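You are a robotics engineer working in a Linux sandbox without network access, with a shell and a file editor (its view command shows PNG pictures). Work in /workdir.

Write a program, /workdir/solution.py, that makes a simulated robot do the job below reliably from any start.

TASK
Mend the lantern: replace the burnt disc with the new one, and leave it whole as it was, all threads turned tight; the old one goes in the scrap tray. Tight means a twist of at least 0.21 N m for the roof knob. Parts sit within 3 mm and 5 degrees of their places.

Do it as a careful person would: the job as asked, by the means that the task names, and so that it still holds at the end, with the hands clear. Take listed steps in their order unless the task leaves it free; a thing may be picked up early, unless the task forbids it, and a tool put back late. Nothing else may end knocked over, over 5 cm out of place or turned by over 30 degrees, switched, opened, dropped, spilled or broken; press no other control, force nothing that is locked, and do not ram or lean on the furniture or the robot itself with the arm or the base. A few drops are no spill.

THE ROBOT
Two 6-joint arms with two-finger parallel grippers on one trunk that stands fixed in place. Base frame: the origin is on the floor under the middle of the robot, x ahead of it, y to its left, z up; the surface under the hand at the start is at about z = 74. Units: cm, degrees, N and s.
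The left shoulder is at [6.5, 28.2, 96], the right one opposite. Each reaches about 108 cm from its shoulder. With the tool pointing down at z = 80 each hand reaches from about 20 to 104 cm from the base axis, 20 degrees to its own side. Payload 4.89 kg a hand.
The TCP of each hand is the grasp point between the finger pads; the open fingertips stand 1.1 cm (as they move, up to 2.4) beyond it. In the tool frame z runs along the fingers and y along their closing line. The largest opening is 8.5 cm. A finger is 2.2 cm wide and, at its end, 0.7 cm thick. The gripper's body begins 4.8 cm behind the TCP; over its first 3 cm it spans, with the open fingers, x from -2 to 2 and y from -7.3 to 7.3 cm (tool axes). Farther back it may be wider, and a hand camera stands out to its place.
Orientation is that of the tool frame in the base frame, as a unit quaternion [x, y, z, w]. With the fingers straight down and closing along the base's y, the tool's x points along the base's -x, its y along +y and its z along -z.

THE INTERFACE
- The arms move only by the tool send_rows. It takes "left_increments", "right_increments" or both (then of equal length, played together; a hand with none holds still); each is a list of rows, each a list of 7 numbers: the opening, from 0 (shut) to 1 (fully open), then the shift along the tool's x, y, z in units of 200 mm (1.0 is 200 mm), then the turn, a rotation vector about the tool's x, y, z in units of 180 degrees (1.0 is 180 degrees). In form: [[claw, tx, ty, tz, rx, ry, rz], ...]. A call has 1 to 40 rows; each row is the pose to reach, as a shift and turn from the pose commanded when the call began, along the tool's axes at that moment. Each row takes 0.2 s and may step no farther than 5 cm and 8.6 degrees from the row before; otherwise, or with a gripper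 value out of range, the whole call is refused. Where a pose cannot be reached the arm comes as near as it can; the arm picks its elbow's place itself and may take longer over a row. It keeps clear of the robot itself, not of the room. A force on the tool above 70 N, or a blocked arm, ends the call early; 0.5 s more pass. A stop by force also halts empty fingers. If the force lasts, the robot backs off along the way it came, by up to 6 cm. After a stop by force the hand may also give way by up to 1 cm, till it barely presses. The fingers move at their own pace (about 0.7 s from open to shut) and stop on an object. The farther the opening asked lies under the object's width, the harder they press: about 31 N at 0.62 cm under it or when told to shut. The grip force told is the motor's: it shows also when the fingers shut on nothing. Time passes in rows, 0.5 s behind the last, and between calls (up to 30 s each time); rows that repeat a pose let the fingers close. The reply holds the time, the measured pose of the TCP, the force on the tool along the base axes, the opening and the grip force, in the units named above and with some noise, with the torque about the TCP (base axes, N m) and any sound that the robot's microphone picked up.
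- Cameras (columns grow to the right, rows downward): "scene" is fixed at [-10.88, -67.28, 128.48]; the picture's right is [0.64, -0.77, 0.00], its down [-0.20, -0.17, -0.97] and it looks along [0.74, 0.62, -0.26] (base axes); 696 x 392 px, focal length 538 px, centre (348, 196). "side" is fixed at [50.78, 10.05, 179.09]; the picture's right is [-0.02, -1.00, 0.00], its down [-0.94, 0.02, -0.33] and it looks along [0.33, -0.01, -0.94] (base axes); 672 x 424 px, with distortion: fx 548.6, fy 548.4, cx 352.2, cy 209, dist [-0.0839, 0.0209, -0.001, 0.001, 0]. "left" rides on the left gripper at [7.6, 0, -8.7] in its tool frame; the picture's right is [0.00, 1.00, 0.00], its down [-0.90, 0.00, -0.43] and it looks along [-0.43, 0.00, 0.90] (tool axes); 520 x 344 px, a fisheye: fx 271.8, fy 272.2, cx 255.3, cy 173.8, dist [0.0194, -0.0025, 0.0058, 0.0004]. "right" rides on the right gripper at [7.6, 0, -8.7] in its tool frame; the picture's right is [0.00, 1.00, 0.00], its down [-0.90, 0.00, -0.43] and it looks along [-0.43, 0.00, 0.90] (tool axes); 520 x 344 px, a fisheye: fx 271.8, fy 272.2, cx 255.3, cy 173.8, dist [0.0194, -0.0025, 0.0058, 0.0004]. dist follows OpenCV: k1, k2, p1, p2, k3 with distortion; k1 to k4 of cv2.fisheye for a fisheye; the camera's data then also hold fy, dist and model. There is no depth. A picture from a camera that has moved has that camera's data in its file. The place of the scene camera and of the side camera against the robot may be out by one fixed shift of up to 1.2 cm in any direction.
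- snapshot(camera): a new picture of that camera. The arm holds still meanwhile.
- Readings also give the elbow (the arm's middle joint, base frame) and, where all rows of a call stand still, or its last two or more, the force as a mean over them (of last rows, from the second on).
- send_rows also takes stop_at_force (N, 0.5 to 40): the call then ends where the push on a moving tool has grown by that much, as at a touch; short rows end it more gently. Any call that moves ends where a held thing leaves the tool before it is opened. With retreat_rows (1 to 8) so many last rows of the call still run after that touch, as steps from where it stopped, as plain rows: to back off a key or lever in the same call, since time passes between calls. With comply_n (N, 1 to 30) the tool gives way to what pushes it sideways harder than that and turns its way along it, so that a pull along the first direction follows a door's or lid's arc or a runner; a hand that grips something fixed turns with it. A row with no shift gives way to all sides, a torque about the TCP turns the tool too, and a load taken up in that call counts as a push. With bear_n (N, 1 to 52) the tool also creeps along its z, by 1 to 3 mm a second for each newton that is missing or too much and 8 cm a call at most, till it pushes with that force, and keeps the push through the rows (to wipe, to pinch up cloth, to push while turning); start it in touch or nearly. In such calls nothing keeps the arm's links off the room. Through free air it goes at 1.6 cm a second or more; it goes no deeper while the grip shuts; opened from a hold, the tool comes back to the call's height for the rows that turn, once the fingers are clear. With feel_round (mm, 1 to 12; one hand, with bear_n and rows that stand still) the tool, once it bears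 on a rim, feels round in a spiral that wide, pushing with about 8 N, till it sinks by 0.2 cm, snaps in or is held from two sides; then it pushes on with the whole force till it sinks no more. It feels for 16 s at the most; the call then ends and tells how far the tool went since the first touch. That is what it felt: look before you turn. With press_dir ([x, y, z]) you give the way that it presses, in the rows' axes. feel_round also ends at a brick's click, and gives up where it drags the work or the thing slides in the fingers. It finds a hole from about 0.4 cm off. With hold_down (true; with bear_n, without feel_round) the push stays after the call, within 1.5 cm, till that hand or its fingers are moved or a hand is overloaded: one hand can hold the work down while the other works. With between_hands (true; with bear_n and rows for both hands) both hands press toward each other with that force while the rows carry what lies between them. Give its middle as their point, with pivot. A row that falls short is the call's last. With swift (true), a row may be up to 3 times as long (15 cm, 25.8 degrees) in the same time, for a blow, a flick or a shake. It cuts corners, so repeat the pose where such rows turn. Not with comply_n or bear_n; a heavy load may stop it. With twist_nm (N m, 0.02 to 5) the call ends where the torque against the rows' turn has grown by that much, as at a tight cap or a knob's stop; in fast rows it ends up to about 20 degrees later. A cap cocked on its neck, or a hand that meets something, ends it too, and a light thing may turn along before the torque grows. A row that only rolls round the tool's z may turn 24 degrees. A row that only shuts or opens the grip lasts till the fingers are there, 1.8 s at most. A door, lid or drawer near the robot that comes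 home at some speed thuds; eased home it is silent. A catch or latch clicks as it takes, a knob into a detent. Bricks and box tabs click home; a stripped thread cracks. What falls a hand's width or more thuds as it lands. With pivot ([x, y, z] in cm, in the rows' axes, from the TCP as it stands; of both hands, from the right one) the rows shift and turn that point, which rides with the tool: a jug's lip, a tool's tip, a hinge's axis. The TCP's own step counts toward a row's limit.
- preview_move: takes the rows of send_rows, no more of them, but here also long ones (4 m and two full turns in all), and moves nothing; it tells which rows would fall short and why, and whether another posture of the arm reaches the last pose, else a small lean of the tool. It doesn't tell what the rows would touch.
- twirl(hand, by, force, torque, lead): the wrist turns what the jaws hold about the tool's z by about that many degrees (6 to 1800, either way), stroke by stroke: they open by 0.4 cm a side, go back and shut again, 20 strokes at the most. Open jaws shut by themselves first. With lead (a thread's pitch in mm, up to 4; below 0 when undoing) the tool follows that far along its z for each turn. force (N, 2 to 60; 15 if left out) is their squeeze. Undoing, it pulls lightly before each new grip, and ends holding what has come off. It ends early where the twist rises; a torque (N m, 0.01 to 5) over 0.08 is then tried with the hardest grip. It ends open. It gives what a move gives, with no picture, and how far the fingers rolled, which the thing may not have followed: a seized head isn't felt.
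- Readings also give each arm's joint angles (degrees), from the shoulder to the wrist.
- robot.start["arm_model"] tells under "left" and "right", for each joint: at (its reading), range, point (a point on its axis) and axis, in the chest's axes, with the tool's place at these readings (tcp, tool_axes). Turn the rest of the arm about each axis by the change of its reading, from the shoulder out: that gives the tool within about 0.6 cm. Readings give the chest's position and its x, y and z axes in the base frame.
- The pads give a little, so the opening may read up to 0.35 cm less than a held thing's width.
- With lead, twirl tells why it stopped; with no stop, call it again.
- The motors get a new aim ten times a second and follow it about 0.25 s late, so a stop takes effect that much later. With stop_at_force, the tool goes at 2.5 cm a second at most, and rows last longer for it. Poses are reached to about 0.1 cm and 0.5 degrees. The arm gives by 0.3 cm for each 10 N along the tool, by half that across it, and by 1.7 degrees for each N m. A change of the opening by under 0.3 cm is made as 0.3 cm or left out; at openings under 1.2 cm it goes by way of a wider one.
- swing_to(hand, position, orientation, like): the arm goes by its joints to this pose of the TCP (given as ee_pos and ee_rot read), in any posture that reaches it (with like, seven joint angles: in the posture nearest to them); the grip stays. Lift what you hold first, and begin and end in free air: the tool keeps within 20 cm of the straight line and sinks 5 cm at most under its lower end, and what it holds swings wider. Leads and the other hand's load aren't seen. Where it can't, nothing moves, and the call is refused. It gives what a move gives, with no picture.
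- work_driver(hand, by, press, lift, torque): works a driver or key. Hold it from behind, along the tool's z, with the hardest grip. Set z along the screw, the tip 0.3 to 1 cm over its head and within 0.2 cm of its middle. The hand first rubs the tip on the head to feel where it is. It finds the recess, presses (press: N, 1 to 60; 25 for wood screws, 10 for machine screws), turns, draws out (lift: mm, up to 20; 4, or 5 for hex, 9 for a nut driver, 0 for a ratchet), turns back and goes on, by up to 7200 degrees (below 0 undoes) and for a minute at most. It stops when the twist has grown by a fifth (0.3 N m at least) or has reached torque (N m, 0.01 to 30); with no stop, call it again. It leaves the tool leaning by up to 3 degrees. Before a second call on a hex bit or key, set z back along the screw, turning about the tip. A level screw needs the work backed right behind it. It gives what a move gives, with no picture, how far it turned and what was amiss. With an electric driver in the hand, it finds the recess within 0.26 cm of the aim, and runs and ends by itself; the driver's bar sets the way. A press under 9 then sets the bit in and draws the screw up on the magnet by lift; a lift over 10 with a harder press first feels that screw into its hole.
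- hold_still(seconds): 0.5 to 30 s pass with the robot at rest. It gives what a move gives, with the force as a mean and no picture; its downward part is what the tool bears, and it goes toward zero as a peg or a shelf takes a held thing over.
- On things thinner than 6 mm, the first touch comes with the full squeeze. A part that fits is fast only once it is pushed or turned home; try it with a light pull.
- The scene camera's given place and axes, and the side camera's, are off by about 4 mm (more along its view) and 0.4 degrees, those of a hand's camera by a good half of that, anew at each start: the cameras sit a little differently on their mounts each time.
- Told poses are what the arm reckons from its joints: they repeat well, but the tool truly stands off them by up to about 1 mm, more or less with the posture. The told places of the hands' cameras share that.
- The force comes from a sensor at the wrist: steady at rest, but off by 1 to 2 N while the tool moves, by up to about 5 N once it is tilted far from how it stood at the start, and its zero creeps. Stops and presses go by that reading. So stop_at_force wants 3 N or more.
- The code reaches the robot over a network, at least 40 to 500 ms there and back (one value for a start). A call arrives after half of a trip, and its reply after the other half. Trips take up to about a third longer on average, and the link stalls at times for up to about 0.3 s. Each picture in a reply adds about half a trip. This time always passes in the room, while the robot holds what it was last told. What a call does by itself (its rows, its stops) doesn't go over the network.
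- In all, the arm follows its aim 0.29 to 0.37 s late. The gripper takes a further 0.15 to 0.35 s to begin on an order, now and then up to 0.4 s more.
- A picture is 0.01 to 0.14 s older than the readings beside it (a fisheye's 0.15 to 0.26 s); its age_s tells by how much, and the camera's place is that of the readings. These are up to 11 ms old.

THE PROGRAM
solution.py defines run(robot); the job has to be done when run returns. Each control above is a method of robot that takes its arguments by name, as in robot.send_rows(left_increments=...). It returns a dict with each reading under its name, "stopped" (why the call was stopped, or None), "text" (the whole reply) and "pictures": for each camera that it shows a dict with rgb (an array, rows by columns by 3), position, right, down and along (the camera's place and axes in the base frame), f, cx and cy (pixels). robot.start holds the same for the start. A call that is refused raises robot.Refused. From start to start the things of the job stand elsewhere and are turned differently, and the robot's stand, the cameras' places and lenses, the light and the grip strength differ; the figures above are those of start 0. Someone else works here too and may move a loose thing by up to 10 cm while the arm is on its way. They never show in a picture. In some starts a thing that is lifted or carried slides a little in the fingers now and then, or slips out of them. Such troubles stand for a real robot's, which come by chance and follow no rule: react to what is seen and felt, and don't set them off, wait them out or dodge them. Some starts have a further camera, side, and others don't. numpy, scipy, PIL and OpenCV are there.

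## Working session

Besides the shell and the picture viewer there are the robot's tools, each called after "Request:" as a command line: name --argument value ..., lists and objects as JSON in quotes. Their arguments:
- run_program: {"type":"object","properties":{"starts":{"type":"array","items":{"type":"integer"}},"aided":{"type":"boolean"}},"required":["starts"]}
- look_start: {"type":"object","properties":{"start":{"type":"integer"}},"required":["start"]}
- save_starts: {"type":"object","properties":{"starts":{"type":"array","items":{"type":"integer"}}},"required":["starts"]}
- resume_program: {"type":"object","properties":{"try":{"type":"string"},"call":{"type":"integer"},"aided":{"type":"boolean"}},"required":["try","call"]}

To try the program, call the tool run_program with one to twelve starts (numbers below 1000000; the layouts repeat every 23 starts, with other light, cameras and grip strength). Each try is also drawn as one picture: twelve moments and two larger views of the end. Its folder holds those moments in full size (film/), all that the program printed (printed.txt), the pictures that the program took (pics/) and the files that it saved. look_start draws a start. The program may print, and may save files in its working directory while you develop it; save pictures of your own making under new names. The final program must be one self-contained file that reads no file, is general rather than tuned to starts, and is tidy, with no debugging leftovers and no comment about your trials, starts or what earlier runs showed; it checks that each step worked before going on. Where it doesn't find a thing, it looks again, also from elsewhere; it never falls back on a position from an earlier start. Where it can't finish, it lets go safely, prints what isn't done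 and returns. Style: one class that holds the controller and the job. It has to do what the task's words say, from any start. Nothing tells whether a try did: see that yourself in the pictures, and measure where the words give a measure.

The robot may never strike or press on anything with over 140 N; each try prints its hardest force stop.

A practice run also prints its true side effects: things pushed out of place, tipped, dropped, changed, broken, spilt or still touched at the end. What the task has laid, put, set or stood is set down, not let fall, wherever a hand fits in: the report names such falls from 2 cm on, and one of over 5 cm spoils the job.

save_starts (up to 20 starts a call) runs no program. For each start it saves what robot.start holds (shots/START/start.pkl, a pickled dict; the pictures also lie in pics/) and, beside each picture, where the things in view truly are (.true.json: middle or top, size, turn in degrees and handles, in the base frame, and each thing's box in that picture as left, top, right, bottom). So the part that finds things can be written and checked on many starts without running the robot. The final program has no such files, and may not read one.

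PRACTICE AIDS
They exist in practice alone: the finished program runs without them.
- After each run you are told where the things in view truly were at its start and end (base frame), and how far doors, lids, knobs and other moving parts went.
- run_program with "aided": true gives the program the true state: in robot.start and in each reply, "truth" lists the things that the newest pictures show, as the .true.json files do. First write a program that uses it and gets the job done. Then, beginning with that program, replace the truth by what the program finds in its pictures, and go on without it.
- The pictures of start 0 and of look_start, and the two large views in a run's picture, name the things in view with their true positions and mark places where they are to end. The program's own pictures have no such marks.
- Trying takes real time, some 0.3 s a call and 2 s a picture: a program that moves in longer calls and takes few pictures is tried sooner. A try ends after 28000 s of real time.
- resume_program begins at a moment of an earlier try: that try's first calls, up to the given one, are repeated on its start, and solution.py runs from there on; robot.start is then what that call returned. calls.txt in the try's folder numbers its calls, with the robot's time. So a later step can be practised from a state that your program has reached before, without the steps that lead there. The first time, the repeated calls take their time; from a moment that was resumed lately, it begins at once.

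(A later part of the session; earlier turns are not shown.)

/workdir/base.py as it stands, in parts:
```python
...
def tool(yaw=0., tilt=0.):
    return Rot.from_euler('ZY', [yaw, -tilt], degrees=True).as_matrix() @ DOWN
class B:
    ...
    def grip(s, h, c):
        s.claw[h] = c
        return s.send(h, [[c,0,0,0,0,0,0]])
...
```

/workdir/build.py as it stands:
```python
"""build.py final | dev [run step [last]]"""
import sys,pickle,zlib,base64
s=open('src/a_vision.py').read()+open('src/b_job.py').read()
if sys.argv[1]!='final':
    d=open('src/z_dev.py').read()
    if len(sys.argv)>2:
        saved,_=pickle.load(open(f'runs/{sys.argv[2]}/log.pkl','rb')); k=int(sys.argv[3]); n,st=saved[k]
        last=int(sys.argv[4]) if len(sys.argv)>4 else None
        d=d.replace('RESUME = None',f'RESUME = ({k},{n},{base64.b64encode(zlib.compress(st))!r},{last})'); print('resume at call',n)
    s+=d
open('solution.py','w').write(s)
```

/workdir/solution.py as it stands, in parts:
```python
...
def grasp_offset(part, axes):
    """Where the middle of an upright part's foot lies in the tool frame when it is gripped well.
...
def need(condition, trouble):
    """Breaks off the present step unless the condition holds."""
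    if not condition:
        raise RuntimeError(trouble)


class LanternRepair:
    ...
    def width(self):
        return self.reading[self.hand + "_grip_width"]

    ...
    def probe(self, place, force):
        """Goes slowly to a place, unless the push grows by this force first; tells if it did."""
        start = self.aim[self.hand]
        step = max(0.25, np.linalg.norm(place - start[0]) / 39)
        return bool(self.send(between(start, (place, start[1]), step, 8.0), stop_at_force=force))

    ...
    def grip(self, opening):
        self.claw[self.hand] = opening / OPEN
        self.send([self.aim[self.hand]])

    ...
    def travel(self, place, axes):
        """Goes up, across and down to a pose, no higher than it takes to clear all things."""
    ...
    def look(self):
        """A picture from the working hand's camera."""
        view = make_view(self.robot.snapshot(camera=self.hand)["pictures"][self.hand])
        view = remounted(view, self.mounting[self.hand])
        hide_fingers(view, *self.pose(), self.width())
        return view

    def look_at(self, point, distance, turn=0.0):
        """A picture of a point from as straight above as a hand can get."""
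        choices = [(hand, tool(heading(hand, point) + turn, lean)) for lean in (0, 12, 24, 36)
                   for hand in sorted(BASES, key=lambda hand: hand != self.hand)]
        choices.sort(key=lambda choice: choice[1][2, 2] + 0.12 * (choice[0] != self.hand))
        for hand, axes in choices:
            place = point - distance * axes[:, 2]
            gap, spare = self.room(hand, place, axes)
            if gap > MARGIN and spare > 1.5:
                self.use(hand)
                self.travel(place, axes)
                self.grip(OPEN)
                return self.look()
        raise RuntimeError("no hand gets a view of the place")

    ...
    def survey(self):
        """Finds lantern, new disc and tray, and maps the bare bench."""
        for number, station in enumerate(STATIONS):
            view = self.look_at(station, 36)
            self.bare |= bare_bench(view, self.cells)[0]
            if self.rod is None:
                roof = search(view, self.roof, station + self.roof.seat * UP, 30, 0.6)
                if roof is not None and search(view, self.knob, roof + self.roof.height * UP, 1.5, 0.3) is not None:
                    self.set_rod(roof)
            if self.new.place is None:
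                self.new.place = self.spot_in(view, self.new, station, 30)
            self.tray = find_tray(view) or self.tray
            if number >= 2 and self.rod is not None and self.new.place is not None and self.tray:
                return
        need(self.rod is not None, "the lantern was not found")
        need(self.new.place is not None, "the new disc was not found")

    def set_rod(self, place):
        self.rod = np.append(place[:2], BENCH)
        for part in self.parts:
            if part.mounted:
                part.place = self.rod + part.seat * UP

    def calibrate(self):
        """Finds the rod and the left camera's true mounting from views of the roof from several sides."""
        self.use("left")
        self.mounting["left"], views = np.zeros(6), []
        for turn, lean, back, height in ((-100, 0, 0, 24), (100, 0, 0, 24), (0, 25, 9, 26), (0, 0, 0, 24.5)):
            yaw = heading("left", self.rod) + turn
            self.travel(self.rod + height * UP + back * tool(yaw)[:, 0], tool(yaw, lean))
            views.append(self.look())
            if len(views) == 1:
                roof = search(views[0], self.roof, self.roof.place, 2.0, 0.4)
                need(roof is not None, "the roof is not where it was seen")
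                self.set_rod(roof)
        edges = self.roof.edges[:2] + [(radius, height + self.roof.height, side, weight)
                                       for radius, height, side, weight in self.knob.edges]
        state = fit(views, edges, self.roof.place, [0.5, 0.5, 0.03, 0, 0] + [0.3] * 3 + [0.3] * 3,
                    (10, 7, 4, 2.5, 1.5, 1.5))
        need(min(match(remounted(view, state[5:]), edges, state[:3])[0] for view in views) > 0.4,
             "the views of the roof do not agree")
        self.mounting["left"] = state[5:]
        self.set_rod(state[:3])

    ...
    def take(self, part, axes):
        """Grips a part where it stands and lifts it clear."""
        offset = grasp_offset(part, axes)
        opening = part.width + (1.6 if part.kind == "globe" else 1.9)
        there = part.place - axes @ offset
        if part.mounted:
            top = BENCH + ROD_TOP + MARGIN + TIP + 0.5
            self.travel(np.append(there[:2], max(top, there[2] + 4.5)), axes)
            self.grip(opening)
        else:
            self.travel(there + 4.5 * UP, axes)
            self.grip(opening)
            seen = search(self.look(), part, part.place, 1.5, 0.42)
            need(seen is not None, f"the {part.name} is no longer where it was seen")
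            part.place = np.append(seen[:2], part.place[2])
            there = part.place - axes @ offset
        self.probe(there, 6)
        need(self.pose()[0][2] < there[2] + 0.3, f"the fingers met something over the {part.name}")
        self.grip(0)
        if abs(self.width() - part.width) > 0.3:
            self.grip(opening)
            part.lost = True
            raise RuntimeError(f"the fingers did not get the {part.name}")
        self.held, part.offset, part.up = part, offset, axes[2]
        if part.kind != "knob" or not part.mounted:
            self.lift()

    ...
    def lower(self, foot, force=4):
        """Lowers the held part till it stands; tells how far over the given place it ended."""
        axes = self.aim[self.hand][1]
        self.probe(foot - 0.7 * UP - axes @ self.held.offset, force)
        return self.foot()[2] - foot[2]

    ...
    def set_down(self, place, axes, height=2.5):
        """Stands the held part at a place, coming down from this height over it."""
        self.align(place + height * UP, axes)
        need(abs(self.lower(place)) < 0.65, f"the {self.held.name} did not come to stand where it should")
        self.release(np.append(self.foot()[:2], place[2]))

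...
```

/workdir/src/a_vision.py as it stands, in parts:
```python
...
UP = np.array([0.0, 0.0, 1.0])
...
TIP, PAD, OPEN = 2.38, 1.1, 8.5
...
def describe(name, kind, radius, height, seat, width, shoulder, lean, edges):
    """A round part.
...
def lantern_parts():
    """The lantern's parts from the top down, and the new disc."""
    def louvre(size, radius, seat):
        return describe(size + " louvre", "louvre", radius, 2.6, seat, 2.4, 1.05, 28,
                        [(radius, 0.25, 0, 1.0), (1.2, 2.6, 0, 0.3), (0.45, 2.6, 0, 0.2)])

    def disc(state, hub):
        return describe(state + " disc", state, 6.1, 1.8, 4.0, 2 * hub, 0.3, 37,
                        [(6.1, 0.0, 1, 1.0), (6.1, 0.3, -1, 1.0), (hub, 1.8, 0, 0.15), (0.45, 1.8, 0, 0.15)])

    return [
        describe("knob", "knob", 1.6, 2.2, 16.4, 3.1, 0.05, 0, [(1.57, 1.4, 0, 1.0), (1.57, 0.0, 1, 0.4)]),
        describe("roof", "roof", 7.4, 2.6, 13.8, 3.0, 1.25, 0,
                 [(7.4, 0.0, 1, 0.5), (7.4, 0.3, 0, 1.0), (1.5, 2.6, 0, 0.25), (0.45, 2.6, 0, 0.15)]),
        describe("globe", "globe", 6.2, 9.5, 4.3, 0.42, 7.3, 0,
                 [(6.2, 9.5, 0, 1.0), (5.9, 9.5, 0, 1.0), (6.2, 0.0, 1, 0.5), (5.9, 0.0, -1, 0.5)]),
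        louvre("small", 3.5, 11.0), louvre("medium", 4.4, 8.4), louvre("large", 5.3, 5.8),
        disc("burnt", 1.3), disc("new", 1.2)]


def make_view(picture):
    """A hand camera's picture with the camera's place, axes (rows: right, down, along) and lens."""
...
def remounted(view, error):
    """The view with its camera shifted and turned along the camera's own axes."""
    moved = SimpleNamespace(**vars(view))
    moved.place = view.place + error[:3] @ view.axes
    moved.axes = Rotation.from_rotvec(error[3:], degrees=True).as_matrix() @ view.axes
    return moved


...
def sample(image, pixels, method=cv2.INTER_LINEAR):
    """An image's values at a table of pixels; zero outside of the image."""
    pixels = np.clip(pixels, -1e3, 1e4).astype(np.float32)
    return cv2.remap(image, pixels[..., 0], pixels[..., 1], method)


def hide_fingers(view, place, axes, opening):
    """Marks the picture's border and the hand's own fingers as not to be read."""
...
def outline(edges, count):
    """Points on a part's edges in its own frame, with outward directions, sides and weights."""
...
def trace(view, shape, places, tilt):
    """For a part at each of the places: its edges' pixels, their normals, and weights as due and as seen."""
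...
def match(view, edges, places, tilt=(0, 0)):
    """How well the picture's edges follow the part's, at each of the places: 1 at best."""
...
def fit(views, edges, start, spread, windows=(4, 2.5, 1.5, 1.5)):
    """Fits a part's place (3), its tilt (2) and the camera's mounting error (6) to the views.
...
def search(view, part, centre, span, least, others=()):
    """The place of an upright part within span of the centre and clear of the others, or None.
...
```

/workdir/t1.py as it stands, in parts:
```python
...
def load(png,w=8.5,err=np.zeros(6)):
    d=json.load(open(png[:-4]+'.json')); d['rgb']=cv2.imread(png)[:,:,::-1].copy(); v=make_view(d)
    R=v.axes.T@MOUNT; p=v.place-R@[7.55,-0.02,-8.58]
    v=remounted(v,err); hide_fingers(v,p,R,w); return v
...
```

View /workdir/v/a.png

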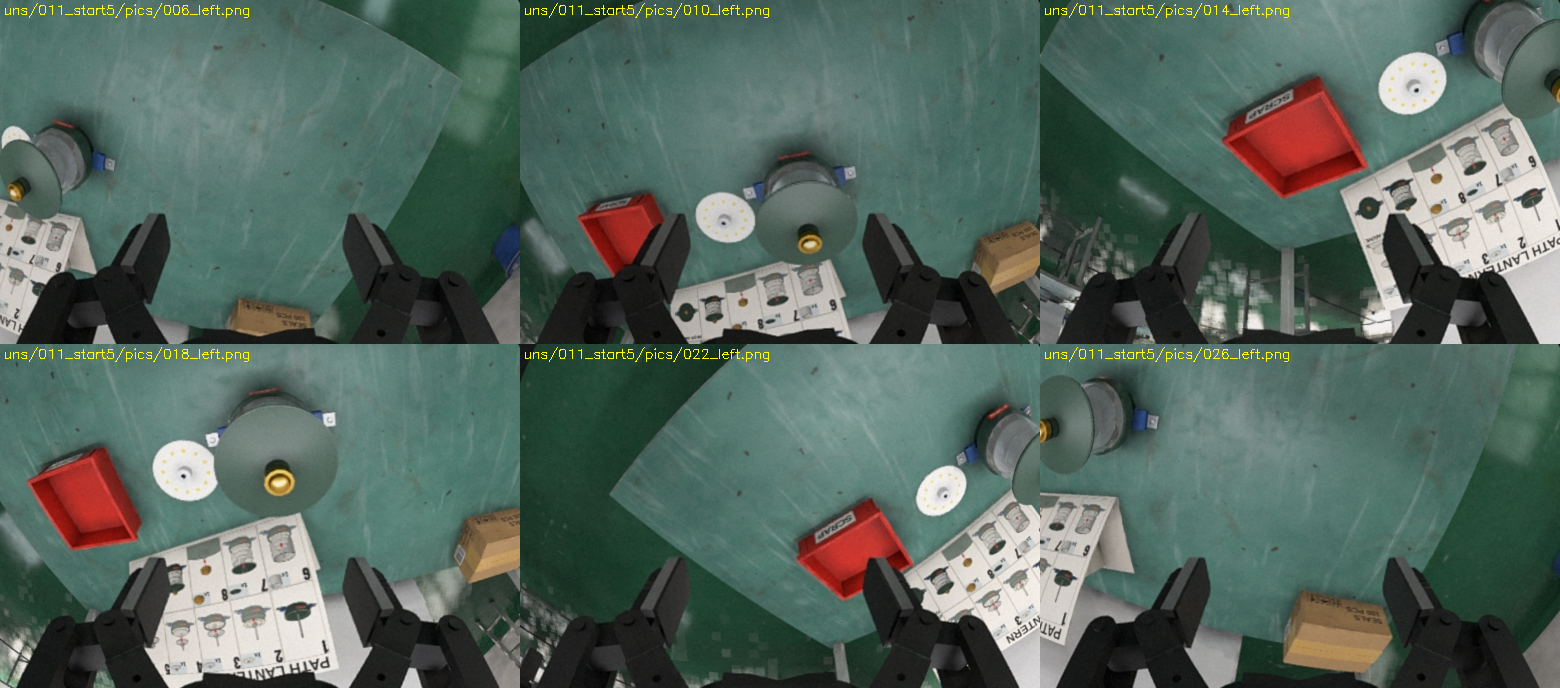

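```bash
cd /workdir && cat > rp.py <<'E'
"""offline access to a run's pictures"""
import pickle,json,glob,sys,re,cv2,numpy as np
sys.path.insert(0,'/workdir')
exec(open('/workdir/src/a_vision.py').read()+open('/workdir/src/b_job.py').read())
np.set_printoptions(precision=2,suppress=True,linewidth=180)
class Run:
    def __init__(s,name):
        s.dir=f'/workdir/runs/{name}'; s.saved,s.log=pickle.load(open(s.dir+'/log.pkl','rb'))
        s.files=sorted(f for f in glob.glob(s.dir+'/pics/*.png') if not f.split('/')[-1].startswith('000'))
        s.shots={}; last=None; k=0
        for n,name,kw,rep in s.log:
            if name=='snapshot': s.shots[n]=(s.files[k],kw['camera'],last,rep); k+=1
            elif 'left_ee_pos' in rep: last=rep
        s.mount=pickle.loads(s.saved[-1][1])['mounting']; s.rod=pickle.loads(s.saved[-1][1])['rod']
        s.text=open(s.dir+'/printed.txt').read()
    def view(s,n,mount=True):
        f,h,r,rep=s.shots[n]; d=json.load(open(f[:-4]+'.json')); d['rgb']=cv2.imread(f)[:,:,::-1].copy()
        v=make_view(d); v=remounted(v,s.mount[h]*mount)
        v.tcp=np.array(r[h+'_ee_pos']); v.tool=Rotation.from_quat(r[h+'_ee_rot']).as_matrix(); v.w=r[h+'_grip_width']; v.raw=d['rgb']
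        hide_fingers(v,v.tcp,v.tool,v.w); v.truth={t['name']:t for t in rep.get('truth',[])}; return v
    def calls(s,pat): return [int(l.split()[0]) for l in s.text.split('\n') if re.search(pat,l)]
def show(v,items=(),k=1,mask=False):
    im=v.raw[:,:,::-1].astype(np.float32)
    if mask: im[v.clear<.5]+=[50,0,30]
    im=cv2.resize(np.clip(im,0,255).astype(np.uint8),None,fx=k,fy=k,interpolation=cv2.INTER_CUBIC)
    for i,(edges,place,tilt) in enumerate(items):
        px,_,due,seen=trace(v,outline(edges,40),np.array([place]),tilt)
        for u in px[0][seen[0]>0]: cv2.circle(im,tuple(np.round(((u+.5)*k-.5)*16).astype(int)),14,[(0,0,255),(255,0,0),(0,255,255)][i%3],-1,cv2.LINE_AA,4)
    return im
def tile(T,cols,out='/workdir/v/a.png'):
    T=list(T)
    while len(T)%cols: T.append(np.zeros_like(T[0]))
    cv2.imwrite(out,np.vstack([np.hstack(T[i:i+cols]) for i in range(0,len(T),cols)]))
PARTS={p.name:p for p in lantern_parts()}
E
cat > t4.py <<'E'
from rp import *
T=[]
for name in ('010_start0','011_start4'):
    r=Run(name); al=r.calls(r'align\(')
    for n,p in ((al[0],'knob'),(al[-2],'knob'),(al[1],'roof'),(al[-3],'roof')):
        v=r.view(n); p=PARTS[p]; pl=v.tcp+v.tool@grasp_offset(p,v.tool)
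        if p.kind=='knob': T.append(show(v,[(p.edges,pl,(0,0))],3)[3*130:3*130+430,3*160:3*160+650])
        else: T.append(cv2.resize(show(v,[(p.edges,pl,(0,0))],2),(650,430),interpolation=cv2.INTER_AREA))
tile([T[i] for i in (0,1,4,5,2,3,6,7)],2)
E
python3 t4.py; grep -n -A8 "^ 142" runs/011_start4/printed.txt | cut -c1-200
```

```text
142: 142  405.3   align([85.97 15.03 93.6 ], yaw-10/lean28) -> foot [85.95 15.06 93.52] d_offset [ 0.08 -0.    0.08] up [-0.1   0.24] TRUE [86.0, 15.0] foot 93.5 zc-h/2 93.60 yaw -89.0 tilt 0
143- 143  414.4     probe([85.27 15.15 83.02], 5) -> True at [85.34 15.14 83.71] F [0.3, -0.3, 0.0] Tz 0.01 w 2.2
144- 143  414.4   lower([85.97 15.03 79.8 ], 5) -> -0.01 at [85.34 15.14 83.71] F [0.3, -0.3, 0.0] Tz 0.01 w 2.2
145- 144  415.8   grip(4.10) -> 
146- 146  417.8   check_seat(large louvre) -> [-0.16  0.09 -0.04  0.25  0.29] TRUE [85.9, 15.0] foot 79.8 zc-h/2 79.80 yaw -77.0 tilt 0
147- 146  417.8 install(medium louvre) [left]
148- 146  417.8   fetch(left, medium louvre, 28) [left]
149- 146  417.8     find(medium louvre) [left]
150- 148  424.3       grip(8.50) -> 
```

View /workdir/v/a.png

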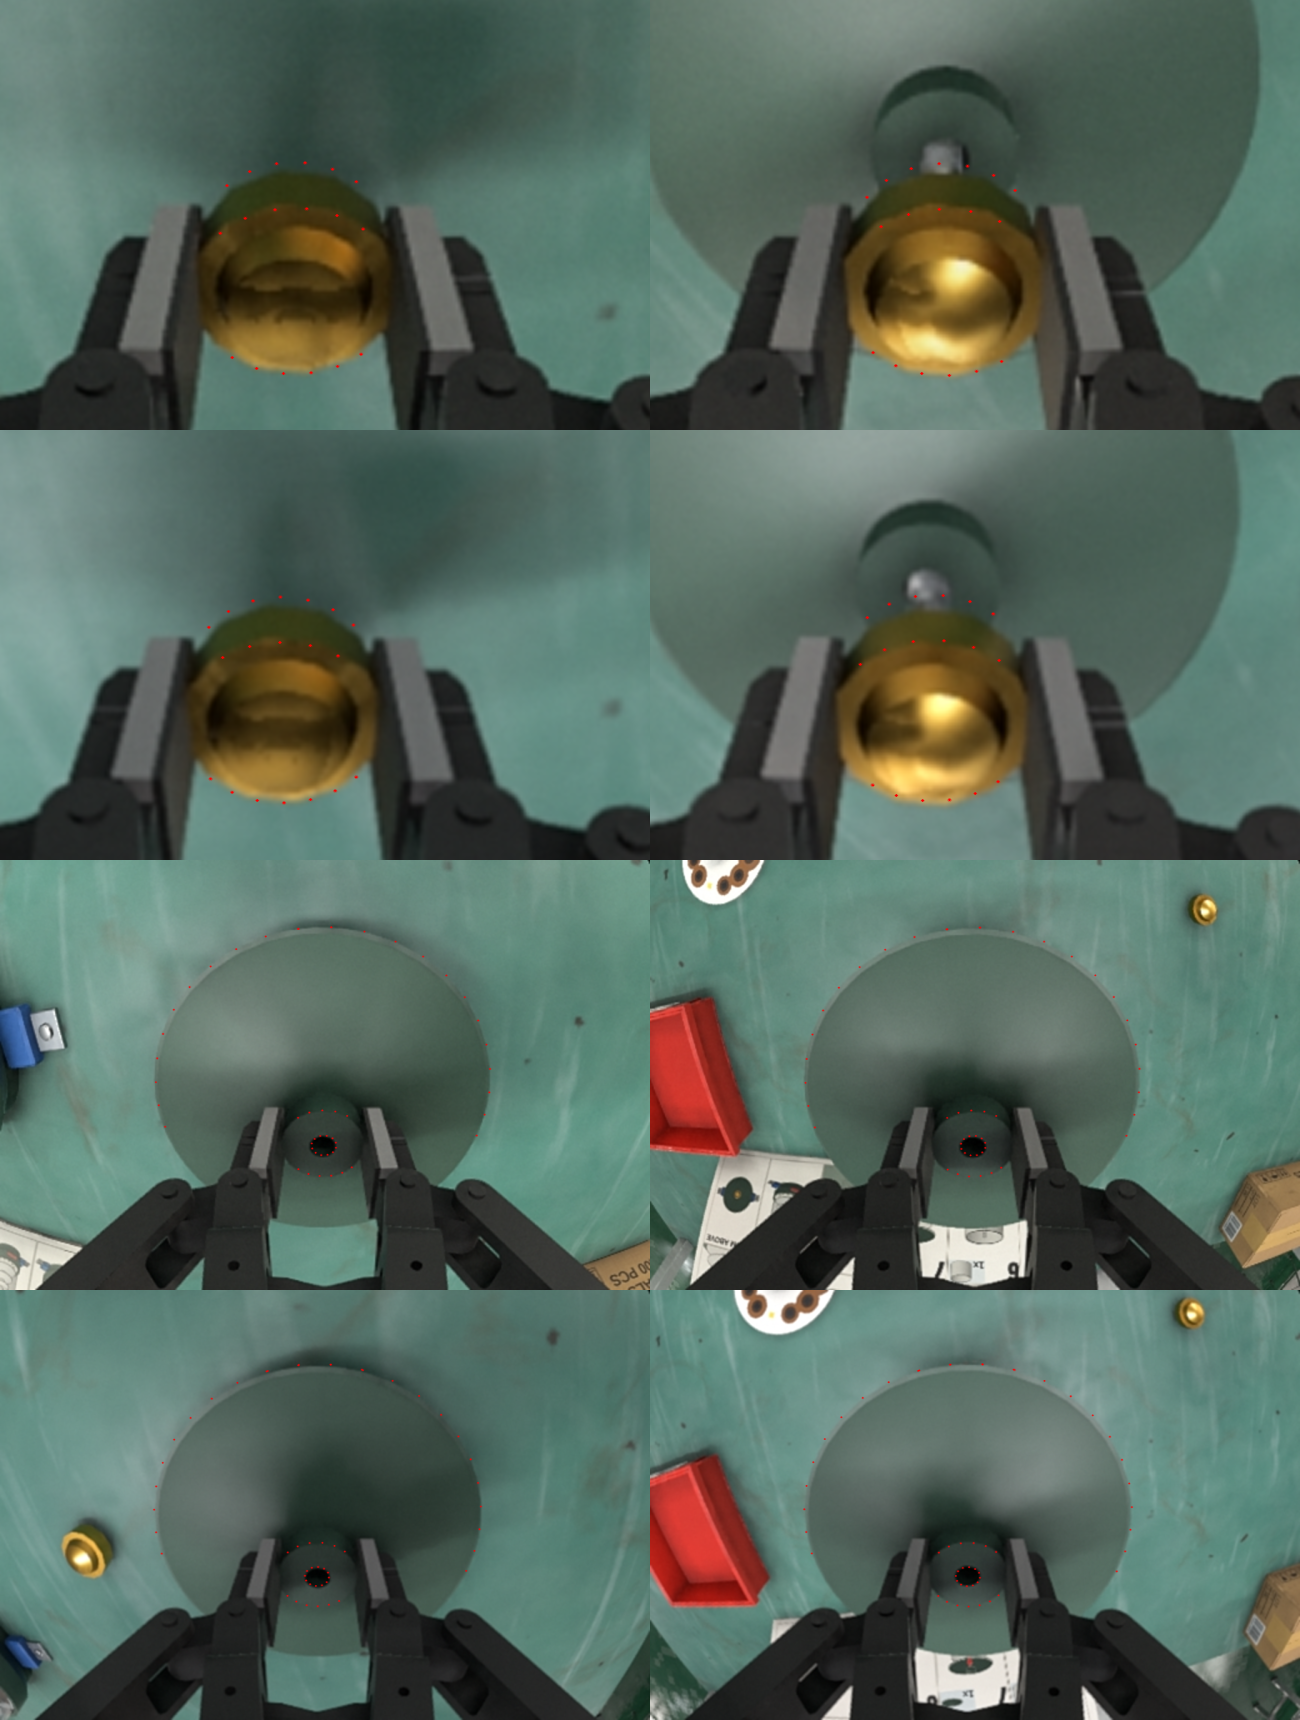

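```bash
cd /workdir && cat > t5.py <<'E'
from rp import *
R=[Run(n) for n in ('010_start0','011_start1','011_start4','011_start6')]
def prof(v,pl,rs,hs,side):
    out=[]
    for r,h in zip(rs,hs):
        sh=outline([(r,h,side,1)],200); px,nm,due,seen=(a[0] for a in trace(v,sh,pl[None],(0,0)))
        a=sample(v.rgb,(px+.5*nm)[None],cv2.INTER_CUBIC)[0]; b=sample(v.rgb,(px-.5*nm)[None],cv2.INTER_CUBIC)[0]
        out.append(np.linalg.norm(a-b,axis=1)[seen>0].mean())
    return np.array(out)
hs=np.arange(-.2,1.7,.1); print(hs)
for r in R:
    al=r.calls(r'align\(')
    for n in (al[0],al[-2]):
        v=r.view(n); p=PARTS['knob']; pl=v.tcp+v.tool@grasp_offset(p,v.tool)
        print(prof(v,pl,[1.57]*len(hs),hs,1).round().astype(int))
rs=np.arange(6.8,7.7,.05); print(rs)
for r in R:
    al=r.calls(r'align\(')
    for n in (al[1],al[-3]):
        v=r.view(n); p=PARTS['roof']; pl=v.tcp+v.tool@grasp_offset(p,v.tool)
        print(prof(v,pl,rs,[.3]*len(rs),0).round(1))
rs=np.arange(.3,1.7,.05); print(rs)
for r in R[:2]:
    al=r.calls(r'align\(')
    for n,pn in ((al[1],'roof'),(al[4],'medium louvre'),(al[6],'burnt disc'),(al[7],'new disc')):
        v=r.view(n); p=PARTS[pn]; pl=v.tcp+v.tool@grasp_offset(p,v.tool)
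        pl=fit([v],p.edges,pl,[.3,.3,.2,2,2])[:3]
        print(pn[:6],prof(v,pl,rs,[p.height]*len(rs),0).round().astype(int))
T=[]
r=R[2]; al=r.calls(r'align\(')
for n,pn in ((al[7],'new disc'),(al[8],'large louvre'),(al[10],'small louvre'),(al[11],'globe')):
    v=r.view(n); p=PARTS[pn]; pl=v.tcp+v.tool@grasp_offset(p,v.tool)
    T.append(cv2.resize(show(v,[(p.edges,pl,(0,0))],2,True),(780,516),interpolation=cv2.INTER_AREA))
tile(T,2)
E
python3 t5.py
```

```text
[-0.2 -0.1  0.   0.1  0.2  0.3  0.4  0.5  0.6  0.7  0.8  0.9  1.   1.1  1.2  1.3  1.4  1.5  1.6]
[ 1  1  2  6 14 19 15  8  3  2  1  1  1  3  7 10  7  4  2]
[ 3  3  4  8 15 21 17  8  3  1  1  1  2  5 14 18 10  3  3]
[ 2  2  4  8 15 18 14  7  3  2  2  1  2  4  7  9  6  3  2]
[ 3  3  2  3  6  9 13 15 11  6  3  2  1  1  2  5 11 11  5]
[ 1  2  4  9 17 22 18 10  3  2  1  1  2  4  7  8  6  4  2]
[ 4  3  4  5  5  7 11 15 13  7  3  2  2  2  3  5  9 11  5]
[ 1  2  4  7 12 16 14  8  3  2  1  1  2  4  7  9  6  3  2]
[ 4  3  3  4  6 14 18 14  8  4  2  1  1  2  4  9 10  6  2]
[6.8  6.85 6.9  6.95 7.   7.05 7.1  7.15 7.2  7.25 7.3  7.35 7.4  7.45 7.5  7.55 7.6  7.65 7.7 ]
[ 0.9  0.9  0.9  0.9  1.1  1.5  1.5  3.7  6.6  5.4  5.3 10.1 12.4  8.5  6.6  4.   3.1  3.1  3. ]
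[ 0.9  0.9  0.9  1.   1.3  1.5  3.3 10.7 10.4  6.1  6.1  9.5  9.   6.7  4.6  2.9  2.1  1.8  1.8]
[ 0.9  0.9  0.8  0.9  1.   1.3  1.6  4.9  7.6  6.6  5.   7.7 11.8 10.1  6.6  3.4  2.1  2.2  2.2]
[ 0.9  0.9  0.9  0.9  1.1  1.4  2.6  7.  11.2 11.9  9.4  7.3  7.9  8.2  5.3  2.7  1.9  1.7  1.5]
[ 0.7  0.7  0.7  0.9  1.   2.6  6.1  6.8  4.6  5.1  9.4 10.9  7.7  6.   4.   3.   2.7  2.7  2.7]
[ 0.6  0.7  0.9  1.   1.3  1.1  5.6 14.  13.2  7.5 10.  13.2  9.9  3.8  2.   1.6  1.7  1.6  1.5]
[ 1.1  1.2  1.1  1.2  1.3  1.5  3.7  6.7  6.8  6.9 10.7 13.3  9.4  5.3  3.3  2.5  2.2  2.4  2.6]
[ 1.   1.2  1.1  1.2  1.3  1.5  1.8  2.1  9.1 13.2 11.2 12.5 17.5 18.9 13.4  8.8  5.5  3.1  2.3]
[0.3  0.35 0.4  0.45 0.5  0.55 0.6  0.65 0.7  0.75 0.8  0.85 0.9  0.95 1.   1.05 1.1  1.15 1.2  1.25 1.3  1.35 1.4  1.45 1.5  1.55 1.6  1.65]
roof [ 1  1 12 30 28  9  1  1  1  1  1  1  1  1  1  2  2  1  1  1  1  1  2  8 12  8  2  2]
medium [ 34  71 112 125  92  46  16   3   3   3   2   2   2   3   4   9  23  40  52  49  34  17   6   5   4   5   4   4]
burnt  [ 79 103 120 117  84  47  24  12   5   3   2   2   3   4   6  10  16  28  41  53  56  51  41  28  17  10   7   6]
new di [ 71  98 118 115  83  49  26  12   6   3   2   2   2   2   3   4   6  11  18  23  26  24  19  12   6   3   2   2]
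roof [ 1  3 17 37 34 12  2  2  1  1  1  1  1  1  2  2  1  1  1  1  1  1  1  4  5  3  2  1]
medium [ 44  80 107 106  77  40  15   6   3   2   2   2   2   2   4  14  28  42  48  43  32  20  11   6   3   2   2   2]
burnt  [ 73  95 110 104  78  49  28  15   8   4   2   2   2   3   5   8  15  25  37  48  54  52  43  31  20  12   7   5]
new di [ 73  96 110 105  83  56  34  18   9   4   2   2   2   3   3   5   9  17  25  33  39  40  37  30  23  19  17  16]
```

View /workdir/v/a.png

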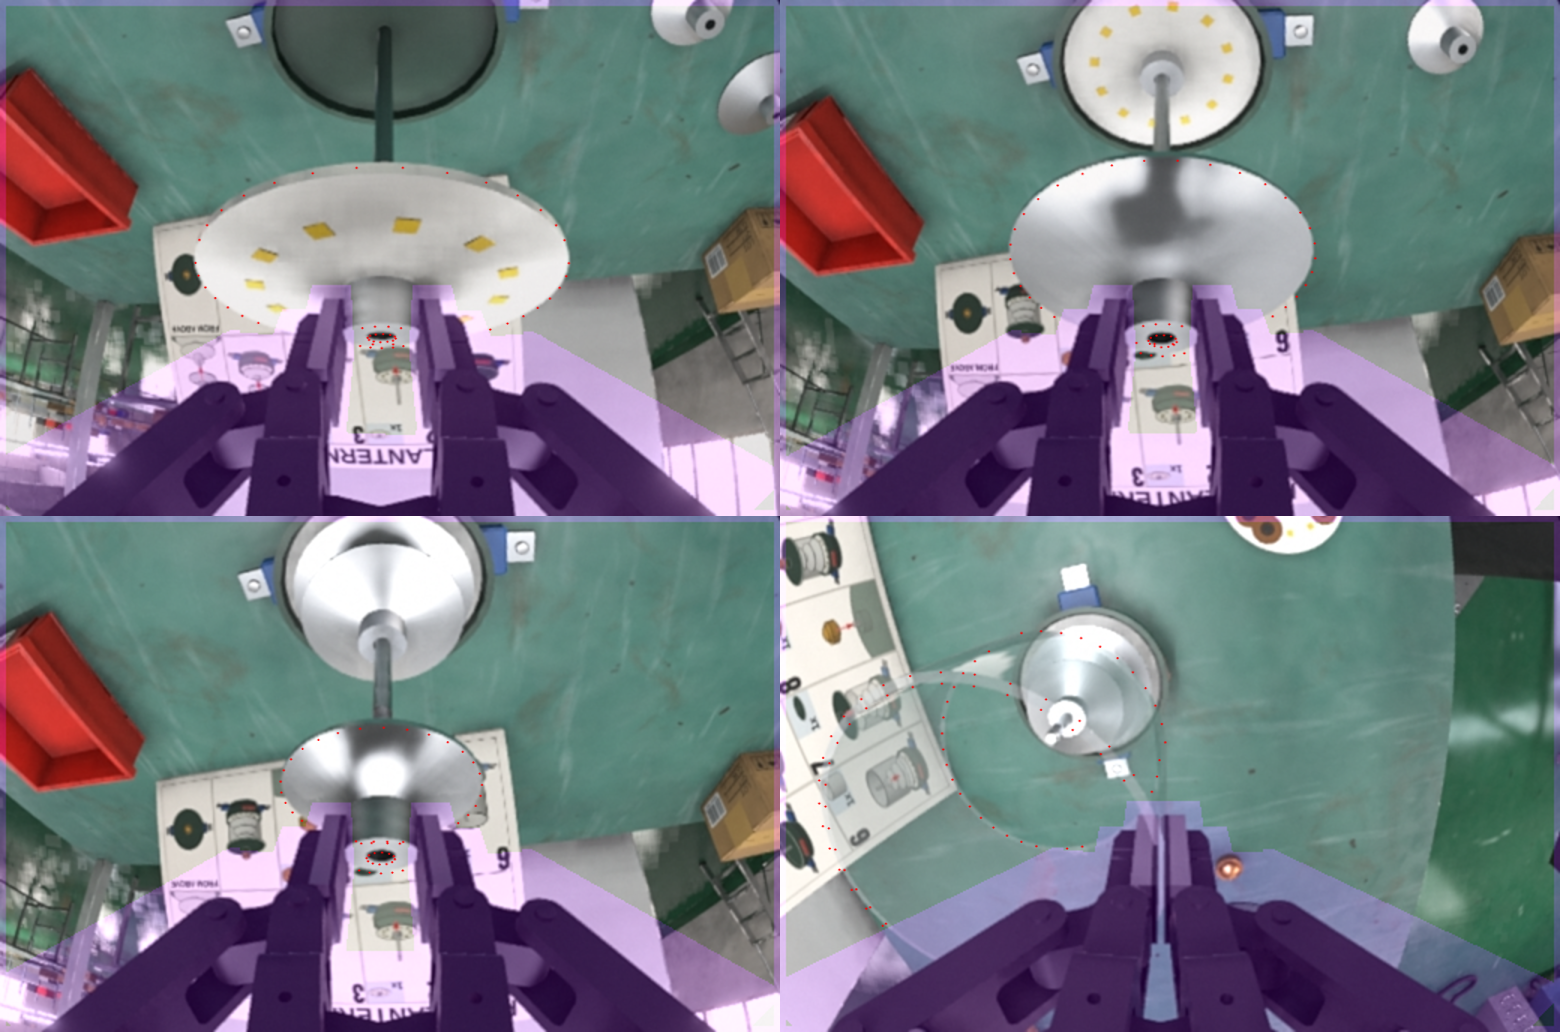

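```bash
cd /workdir && python3 - <<'E'
s=open('src/a_vision.py').read()
s=s.replace('''    def disc(state, hub):
        return describe(state + " disc", state, 6.1, 1.8, 4.0, 2 * hub, 0.3, 37,
                        [(6.1, 0.0, 1, 1.0), (6.1, 0.3, -1, 1.0), (hub, 1.8, 0, 0.15), (0.45, 1.8, 0, 0.15)])''','''    def disc(state):
        return describe(state + " disc", state, 6.1, 1.8, 4.0, 2.5, 0.3, 37,
                        [(6.1, 0.0, 1, 1.0), (6.1, 0.3, -1, 1.0), (1.3, 1.8, 0, 0.15), (0.45, 1.8, 0, 0.15)])''')
s=s.replace('disc("burnt", 1.3), disc("new", 1.2)','disc("burnt"), disc("new")')
s=s.replace('radius, 2.6, seat, 2.4, 1.05','radius, 2.6, seat, 2.3, 1.05')
s=s.replace('(1.57, 0.0, 1, 0.4)','(1.57, 0.4, 1, 0.5)')
s=s.replace('[(7.4, 0.0, 1, 0.5), (7.4, 0.3, 0, 1.0), (1.5, 2.6, 0, 0.25), (0.45, 2.6, 0, 0.15)]','[(7.4, 0.3, 0, 1.0), (7.2, 0.3, 0, 0.5), (1.5, 2.6, 0, 0.25), (0.45, 2.6, 0, 0.2)]')
open('src/a_vision.py','w').write(s)
E
cat > t6.py <<'E'
from rp import *
import time
K,RF=PARTS['knob'],PARTS['roof']
for name,y in (('010_start0',25),('011_start1',20),('011_start4',15),('011_start5',15),('011_start6',25)):
    r=Run(name)
    for n in list(r.shots)[:3 if name[-1]!='5' else 6]:
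        v=r.view(n,False); t=time.time()
        k=search(v,K,np.r_[v.tcp[:2],74+K.seat],30,.5)
        ro=None if k is None else search(v,RF,k-2.6*UP,1,.25)
        print(name,n,v.tcp,k,k is not None and match(v,K.edges,k),ro,ro is not None and match(v,RF.edges,ro),'%.1f'%v.grain)
for name in ('010_start0','011_start1','011_start4','011_start6'):
    r=Run(name); al=r.calls(r'align\(')
    for n,p in ((al[0],'knob'),(al[-2],'knob'),(al[1],'roof'),(al[-3],'roof')):
        v=r.view(n); p=PARTS[p]; pl=v.tcp+v.tool@grasp_offset(p,v.tool)
        s=fit([v],p.edges,pl,[.3,.3,.2,2,2],(8,5,3,1.5,1.5)); print(name,p.name,(s[:3]-pl)@v.tool,s[3:5],match(v,p.edges,s[:3],s[3:5]))
    # calibration
    n0=r.calls(r'calibrate\(\) \[')[0]; V=[r.view(n,False) for n in r.shots if n0<n<=n0+8]
    edges=RF.edges[:2]+[(a,h+2.6,s,w) for a,h,s,w in K.edges]
    for e,sp in ((edges,[.3]*6),(edges,[.3]*3+[.15]*3)):
        st=fit(V,e,r.rod+[.1,.1,13.8],[.5,.5,.03,0,0]+sp,(10,7,4,2.5,1.5,1.5)); print('   cal',st[:3],st[5:],'was',r.rod,r.mount['left'],[float(match(remounted(v,st[5:]),e,st[:3])[0].round(2)) for v in V])
E
python3 t6.py
```

```text
010_start0 5 [ 66.01  48.04 109.98] [85.68 25.22 90.4 ] [0.87] [85.61 25.26 87.84] [0.62] 2.1
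010_start0 8 [ 70.02  14.01 110.03] [77.58 -8.82 90.42] [0.53] None False 2.7
010_start0 11 [ 71.47 -12.49 106.93] None False None False 2.6
011_start1 5 [ 66.    48.02 109.94] [85.56 19.89 90.35] [0.79] [85.46 19.99 87.83] [0.65] 1.9
011_start1 8 [ 69.99  14.01 109.98] [85.49 19.33 90.37] [0.89] [85.79 19.37 87.64] [0.58] 2.2
011_start1 11 [ 71.43 -12.46 106.85] None False None False 2.3
011_start4 5 [ 66.03  48.   109.97] None False None False 1.7
011_start4 8 [ 70.    13.99 109.9 ] [85.57 14.81 90.36] [0.89] [85.86 14.81 87.58] [0.61] 2.4
011_start4 11 [ 71.42 -12.5  106.91] None False None False 2.6
011_start5 5 [ 65.99  47.98 109.92] None False None False 2.2
011_start5 8 [ 70.02  14.   109.98] [85.65 14.89 90.36] [0.89] [85.66 14.85 87.73] [0.5] 2.4
011_start5 11 [ 71.42 -12.54 106.87] None False None False 3.3
011_start5 14 [ 80.67  13.52 109.2 ] [85.96 14.91 90.36] [0.9] [85.9  14.86 87.79] [0.55] 3.2
011_start5 17 [ 56.23 -17.15 109.23] None False None False 2.1
011_start5 20 [ 83.91  50.05 109.92] None False None False 2.2
011_start6 5 [ 66.01  47.99 110.02] [86.08 25.17 90.38] [0.86] [85.79 25.4  87.98] [0.61] 2.2
011_start6 8 [ 70.04  13.99 110.07] None False None False 2.7
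011_start6 11 [ 71.4  -12.49 106.91] None False None False 2.4
010_start0 knob [ 0.01 -0.    0.05] [ 0.08 -0.64] [0.77]
010_start0 knob [ 0.06 -0.01 -0.04] [0.22 0.73] [0.74]
010_start0 roof [-0.01 -0.05 -0.06] [-0.01 -0.1 ] [0.78]
010_start0 roof [-0.04 -0.03 -0.06] [-0.29 -0.01] [0.8]
   cal [86.   25.1  87.82] [-0.09  0.18 -0.1  -0.01  0.02  0.15] was [86.   25.11 74.  ] [-0.1   0.13 -0.1   0.09 -0.01  0.08] [0.89, 0.78, 0.79, 0.85]
   cal [86.   25.1  87.83] [-0.09  0.17 -0.1   0.    0.03  0.07] was [86.   25.11 74.  ] [-0.1   0.13 -0.1   0.09 -0.01  0.08] [0.89, 0.78, 0.8, 0.85]
011_start1 knob [0.04 0.02 0.  ] [ 0.09 -0.53] [0.72]
011_start1 knob [-0.05  0.03 -0.01] [0.41 0.22] [0.71]
011_start1 roof [-0.    0.04 -0.08] [-0.18 -0.23] [0.78]
011_start1 roof [0.03 0.06 0.  ] [ 0.17 -0.29] [0.83]
   cal [85.96 19.86 87.79] [ 0.27  0.23 -0.6  -0.13 -0.17 -0.02] was [85.96 19.86 74.  ] [ 0.25  0.19 -0.62 -0.01 -0.2  -0.03] [0.85, 0.8, 0.8, 0.86]
   cal [85.96 19.86 87.79] [ 0.29  0.21 -0.6  -0.08 -0.1  -0.03] was [85.96 19.86 74.  ] [ 0.25  0.19 -0.62 -0.01 -0.2  -0.03] [0.85, 0.8, 0.81, 0.86]
011_start4 knob [0.03 0.01 0.02] [ 0.3  -0.81] [0.8]
011_start4 knob [-0.06  0.   -0.  ] [-0.03  0.29] [0.73]
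011_start4 roof [-0.08  0.03  0.02] [0.12 0.1 ] [0.77]
011_start4 roof [-0.04 -0.01  0.08] [ 0.04 -0.14] [0.84]
   cal [85.98 15.03 87.77] [ 0.06  0.05 -0.46  0.12 -0.21  0.12] was [85.97 15.03 74.  ] [ 0.05 -0.01 -0.45  0.28 -0.24  0.12] [0.87, 0.79, 0.78, 0.88]
   cal [85.98 15.03 87.77] [ 0.09  0.06 -0.46  0.09 -0.12  0.01] was [85.97 15.03 74.  ] [ 0.05 -0.01 -0.45  0.28 -0.24  0.12] [0.87, 0.79, 0.77, 0.88]
011_start6 knob [ 0.02 -0.02  0.04] [ 0.04 -0.43] [0.75]
011_start6 knob [ 0.    0.01 -0.02] [-0.18  0.78] [0.7]
011_start6 roof [-0.07 -0.    0.01] [-0.28 -0.42] [0.79]
011_start6 roof [ 0.03 -0.01 -0.06] [-0.46  0.03] [0.83]
   cal [85.96 24.97 87.8 ] [-0.02 -0.2  -0.29 -0.06 -0.04 -0.08] was [85.96 24.97 74.  ] [-0.02 -0.24 -0.31  0.09 -0.04 -0.09] [0.86, 0.73, 0.8, 0.86]
   cal [85.96 24.97 87.8 ] [-0.01 -0.21 -0.29 -0.03 -0.03 -0.03] was [85.96 24.97 74.  ] [-0.02 -0.24 -0.31  0.09 -0.04 -0.09] [0.86, 0.73, 0.8, 0.86]
```

```bash
cd /workdir && python3 - <<'E'
s=open('src/b_job.py').read()
s=s.replace('''                roof = search(view, self.roof, station + self.roof.seat * UP, 30, 0.6)
                if roof is not None and search(view, self.knob, roof + self.roof.height * UP, 1.5, 0.3) is not None:
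                    self.set_rod(roof)''','''                knob = search(view, self.knob, station + self.knob.seat * UP, 30, 0.62)
                if knob is not None and search(view, self.roof, knob - self.roof.height * UP, 1.0, 0.3) is not None:
                    self.set_rod(knob)''')
s=s.replace("self.claw[self.hand] = opening / OPEN\n","self.claw[self.hand] = min(opening / OPEN, 1.0)\n")
s=s.replace("[0.5, 0.5, 0.03, 0, 0] + [0.3] * 3 + [0.3] * 3","[0.5, 0.5, 0.03, 0, 0] + [0.3] * 3 + [0.2] * 3")
s=s.replace("if abs(self.width() - part.width) > 0.3:","if abs(self.width() - part.width) > 0.35:")
s=s.replace("self.probe(foot - 0.7 * UP - axes @ self.held.offset, force)","self.probe(foot - 1.2 * UP - axes @ self.held.offset, force)")
s=s.replace("need(abs(self.lower(place)) < 0.65,","need(abs(self.lower(place)) < 1.1,")
s=s.replace('''                self.travel(place, axes)
                self.grip(OPEN)
                return self.look()''','''                self.travel(place, axes)
                if self.claw[hand] < 1:
                    self.grip(OPEN)
                return self.look()''')
open('src/b_job.py','w').write(s)
E
python3 build.py dev
```

```text
(no output)
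```

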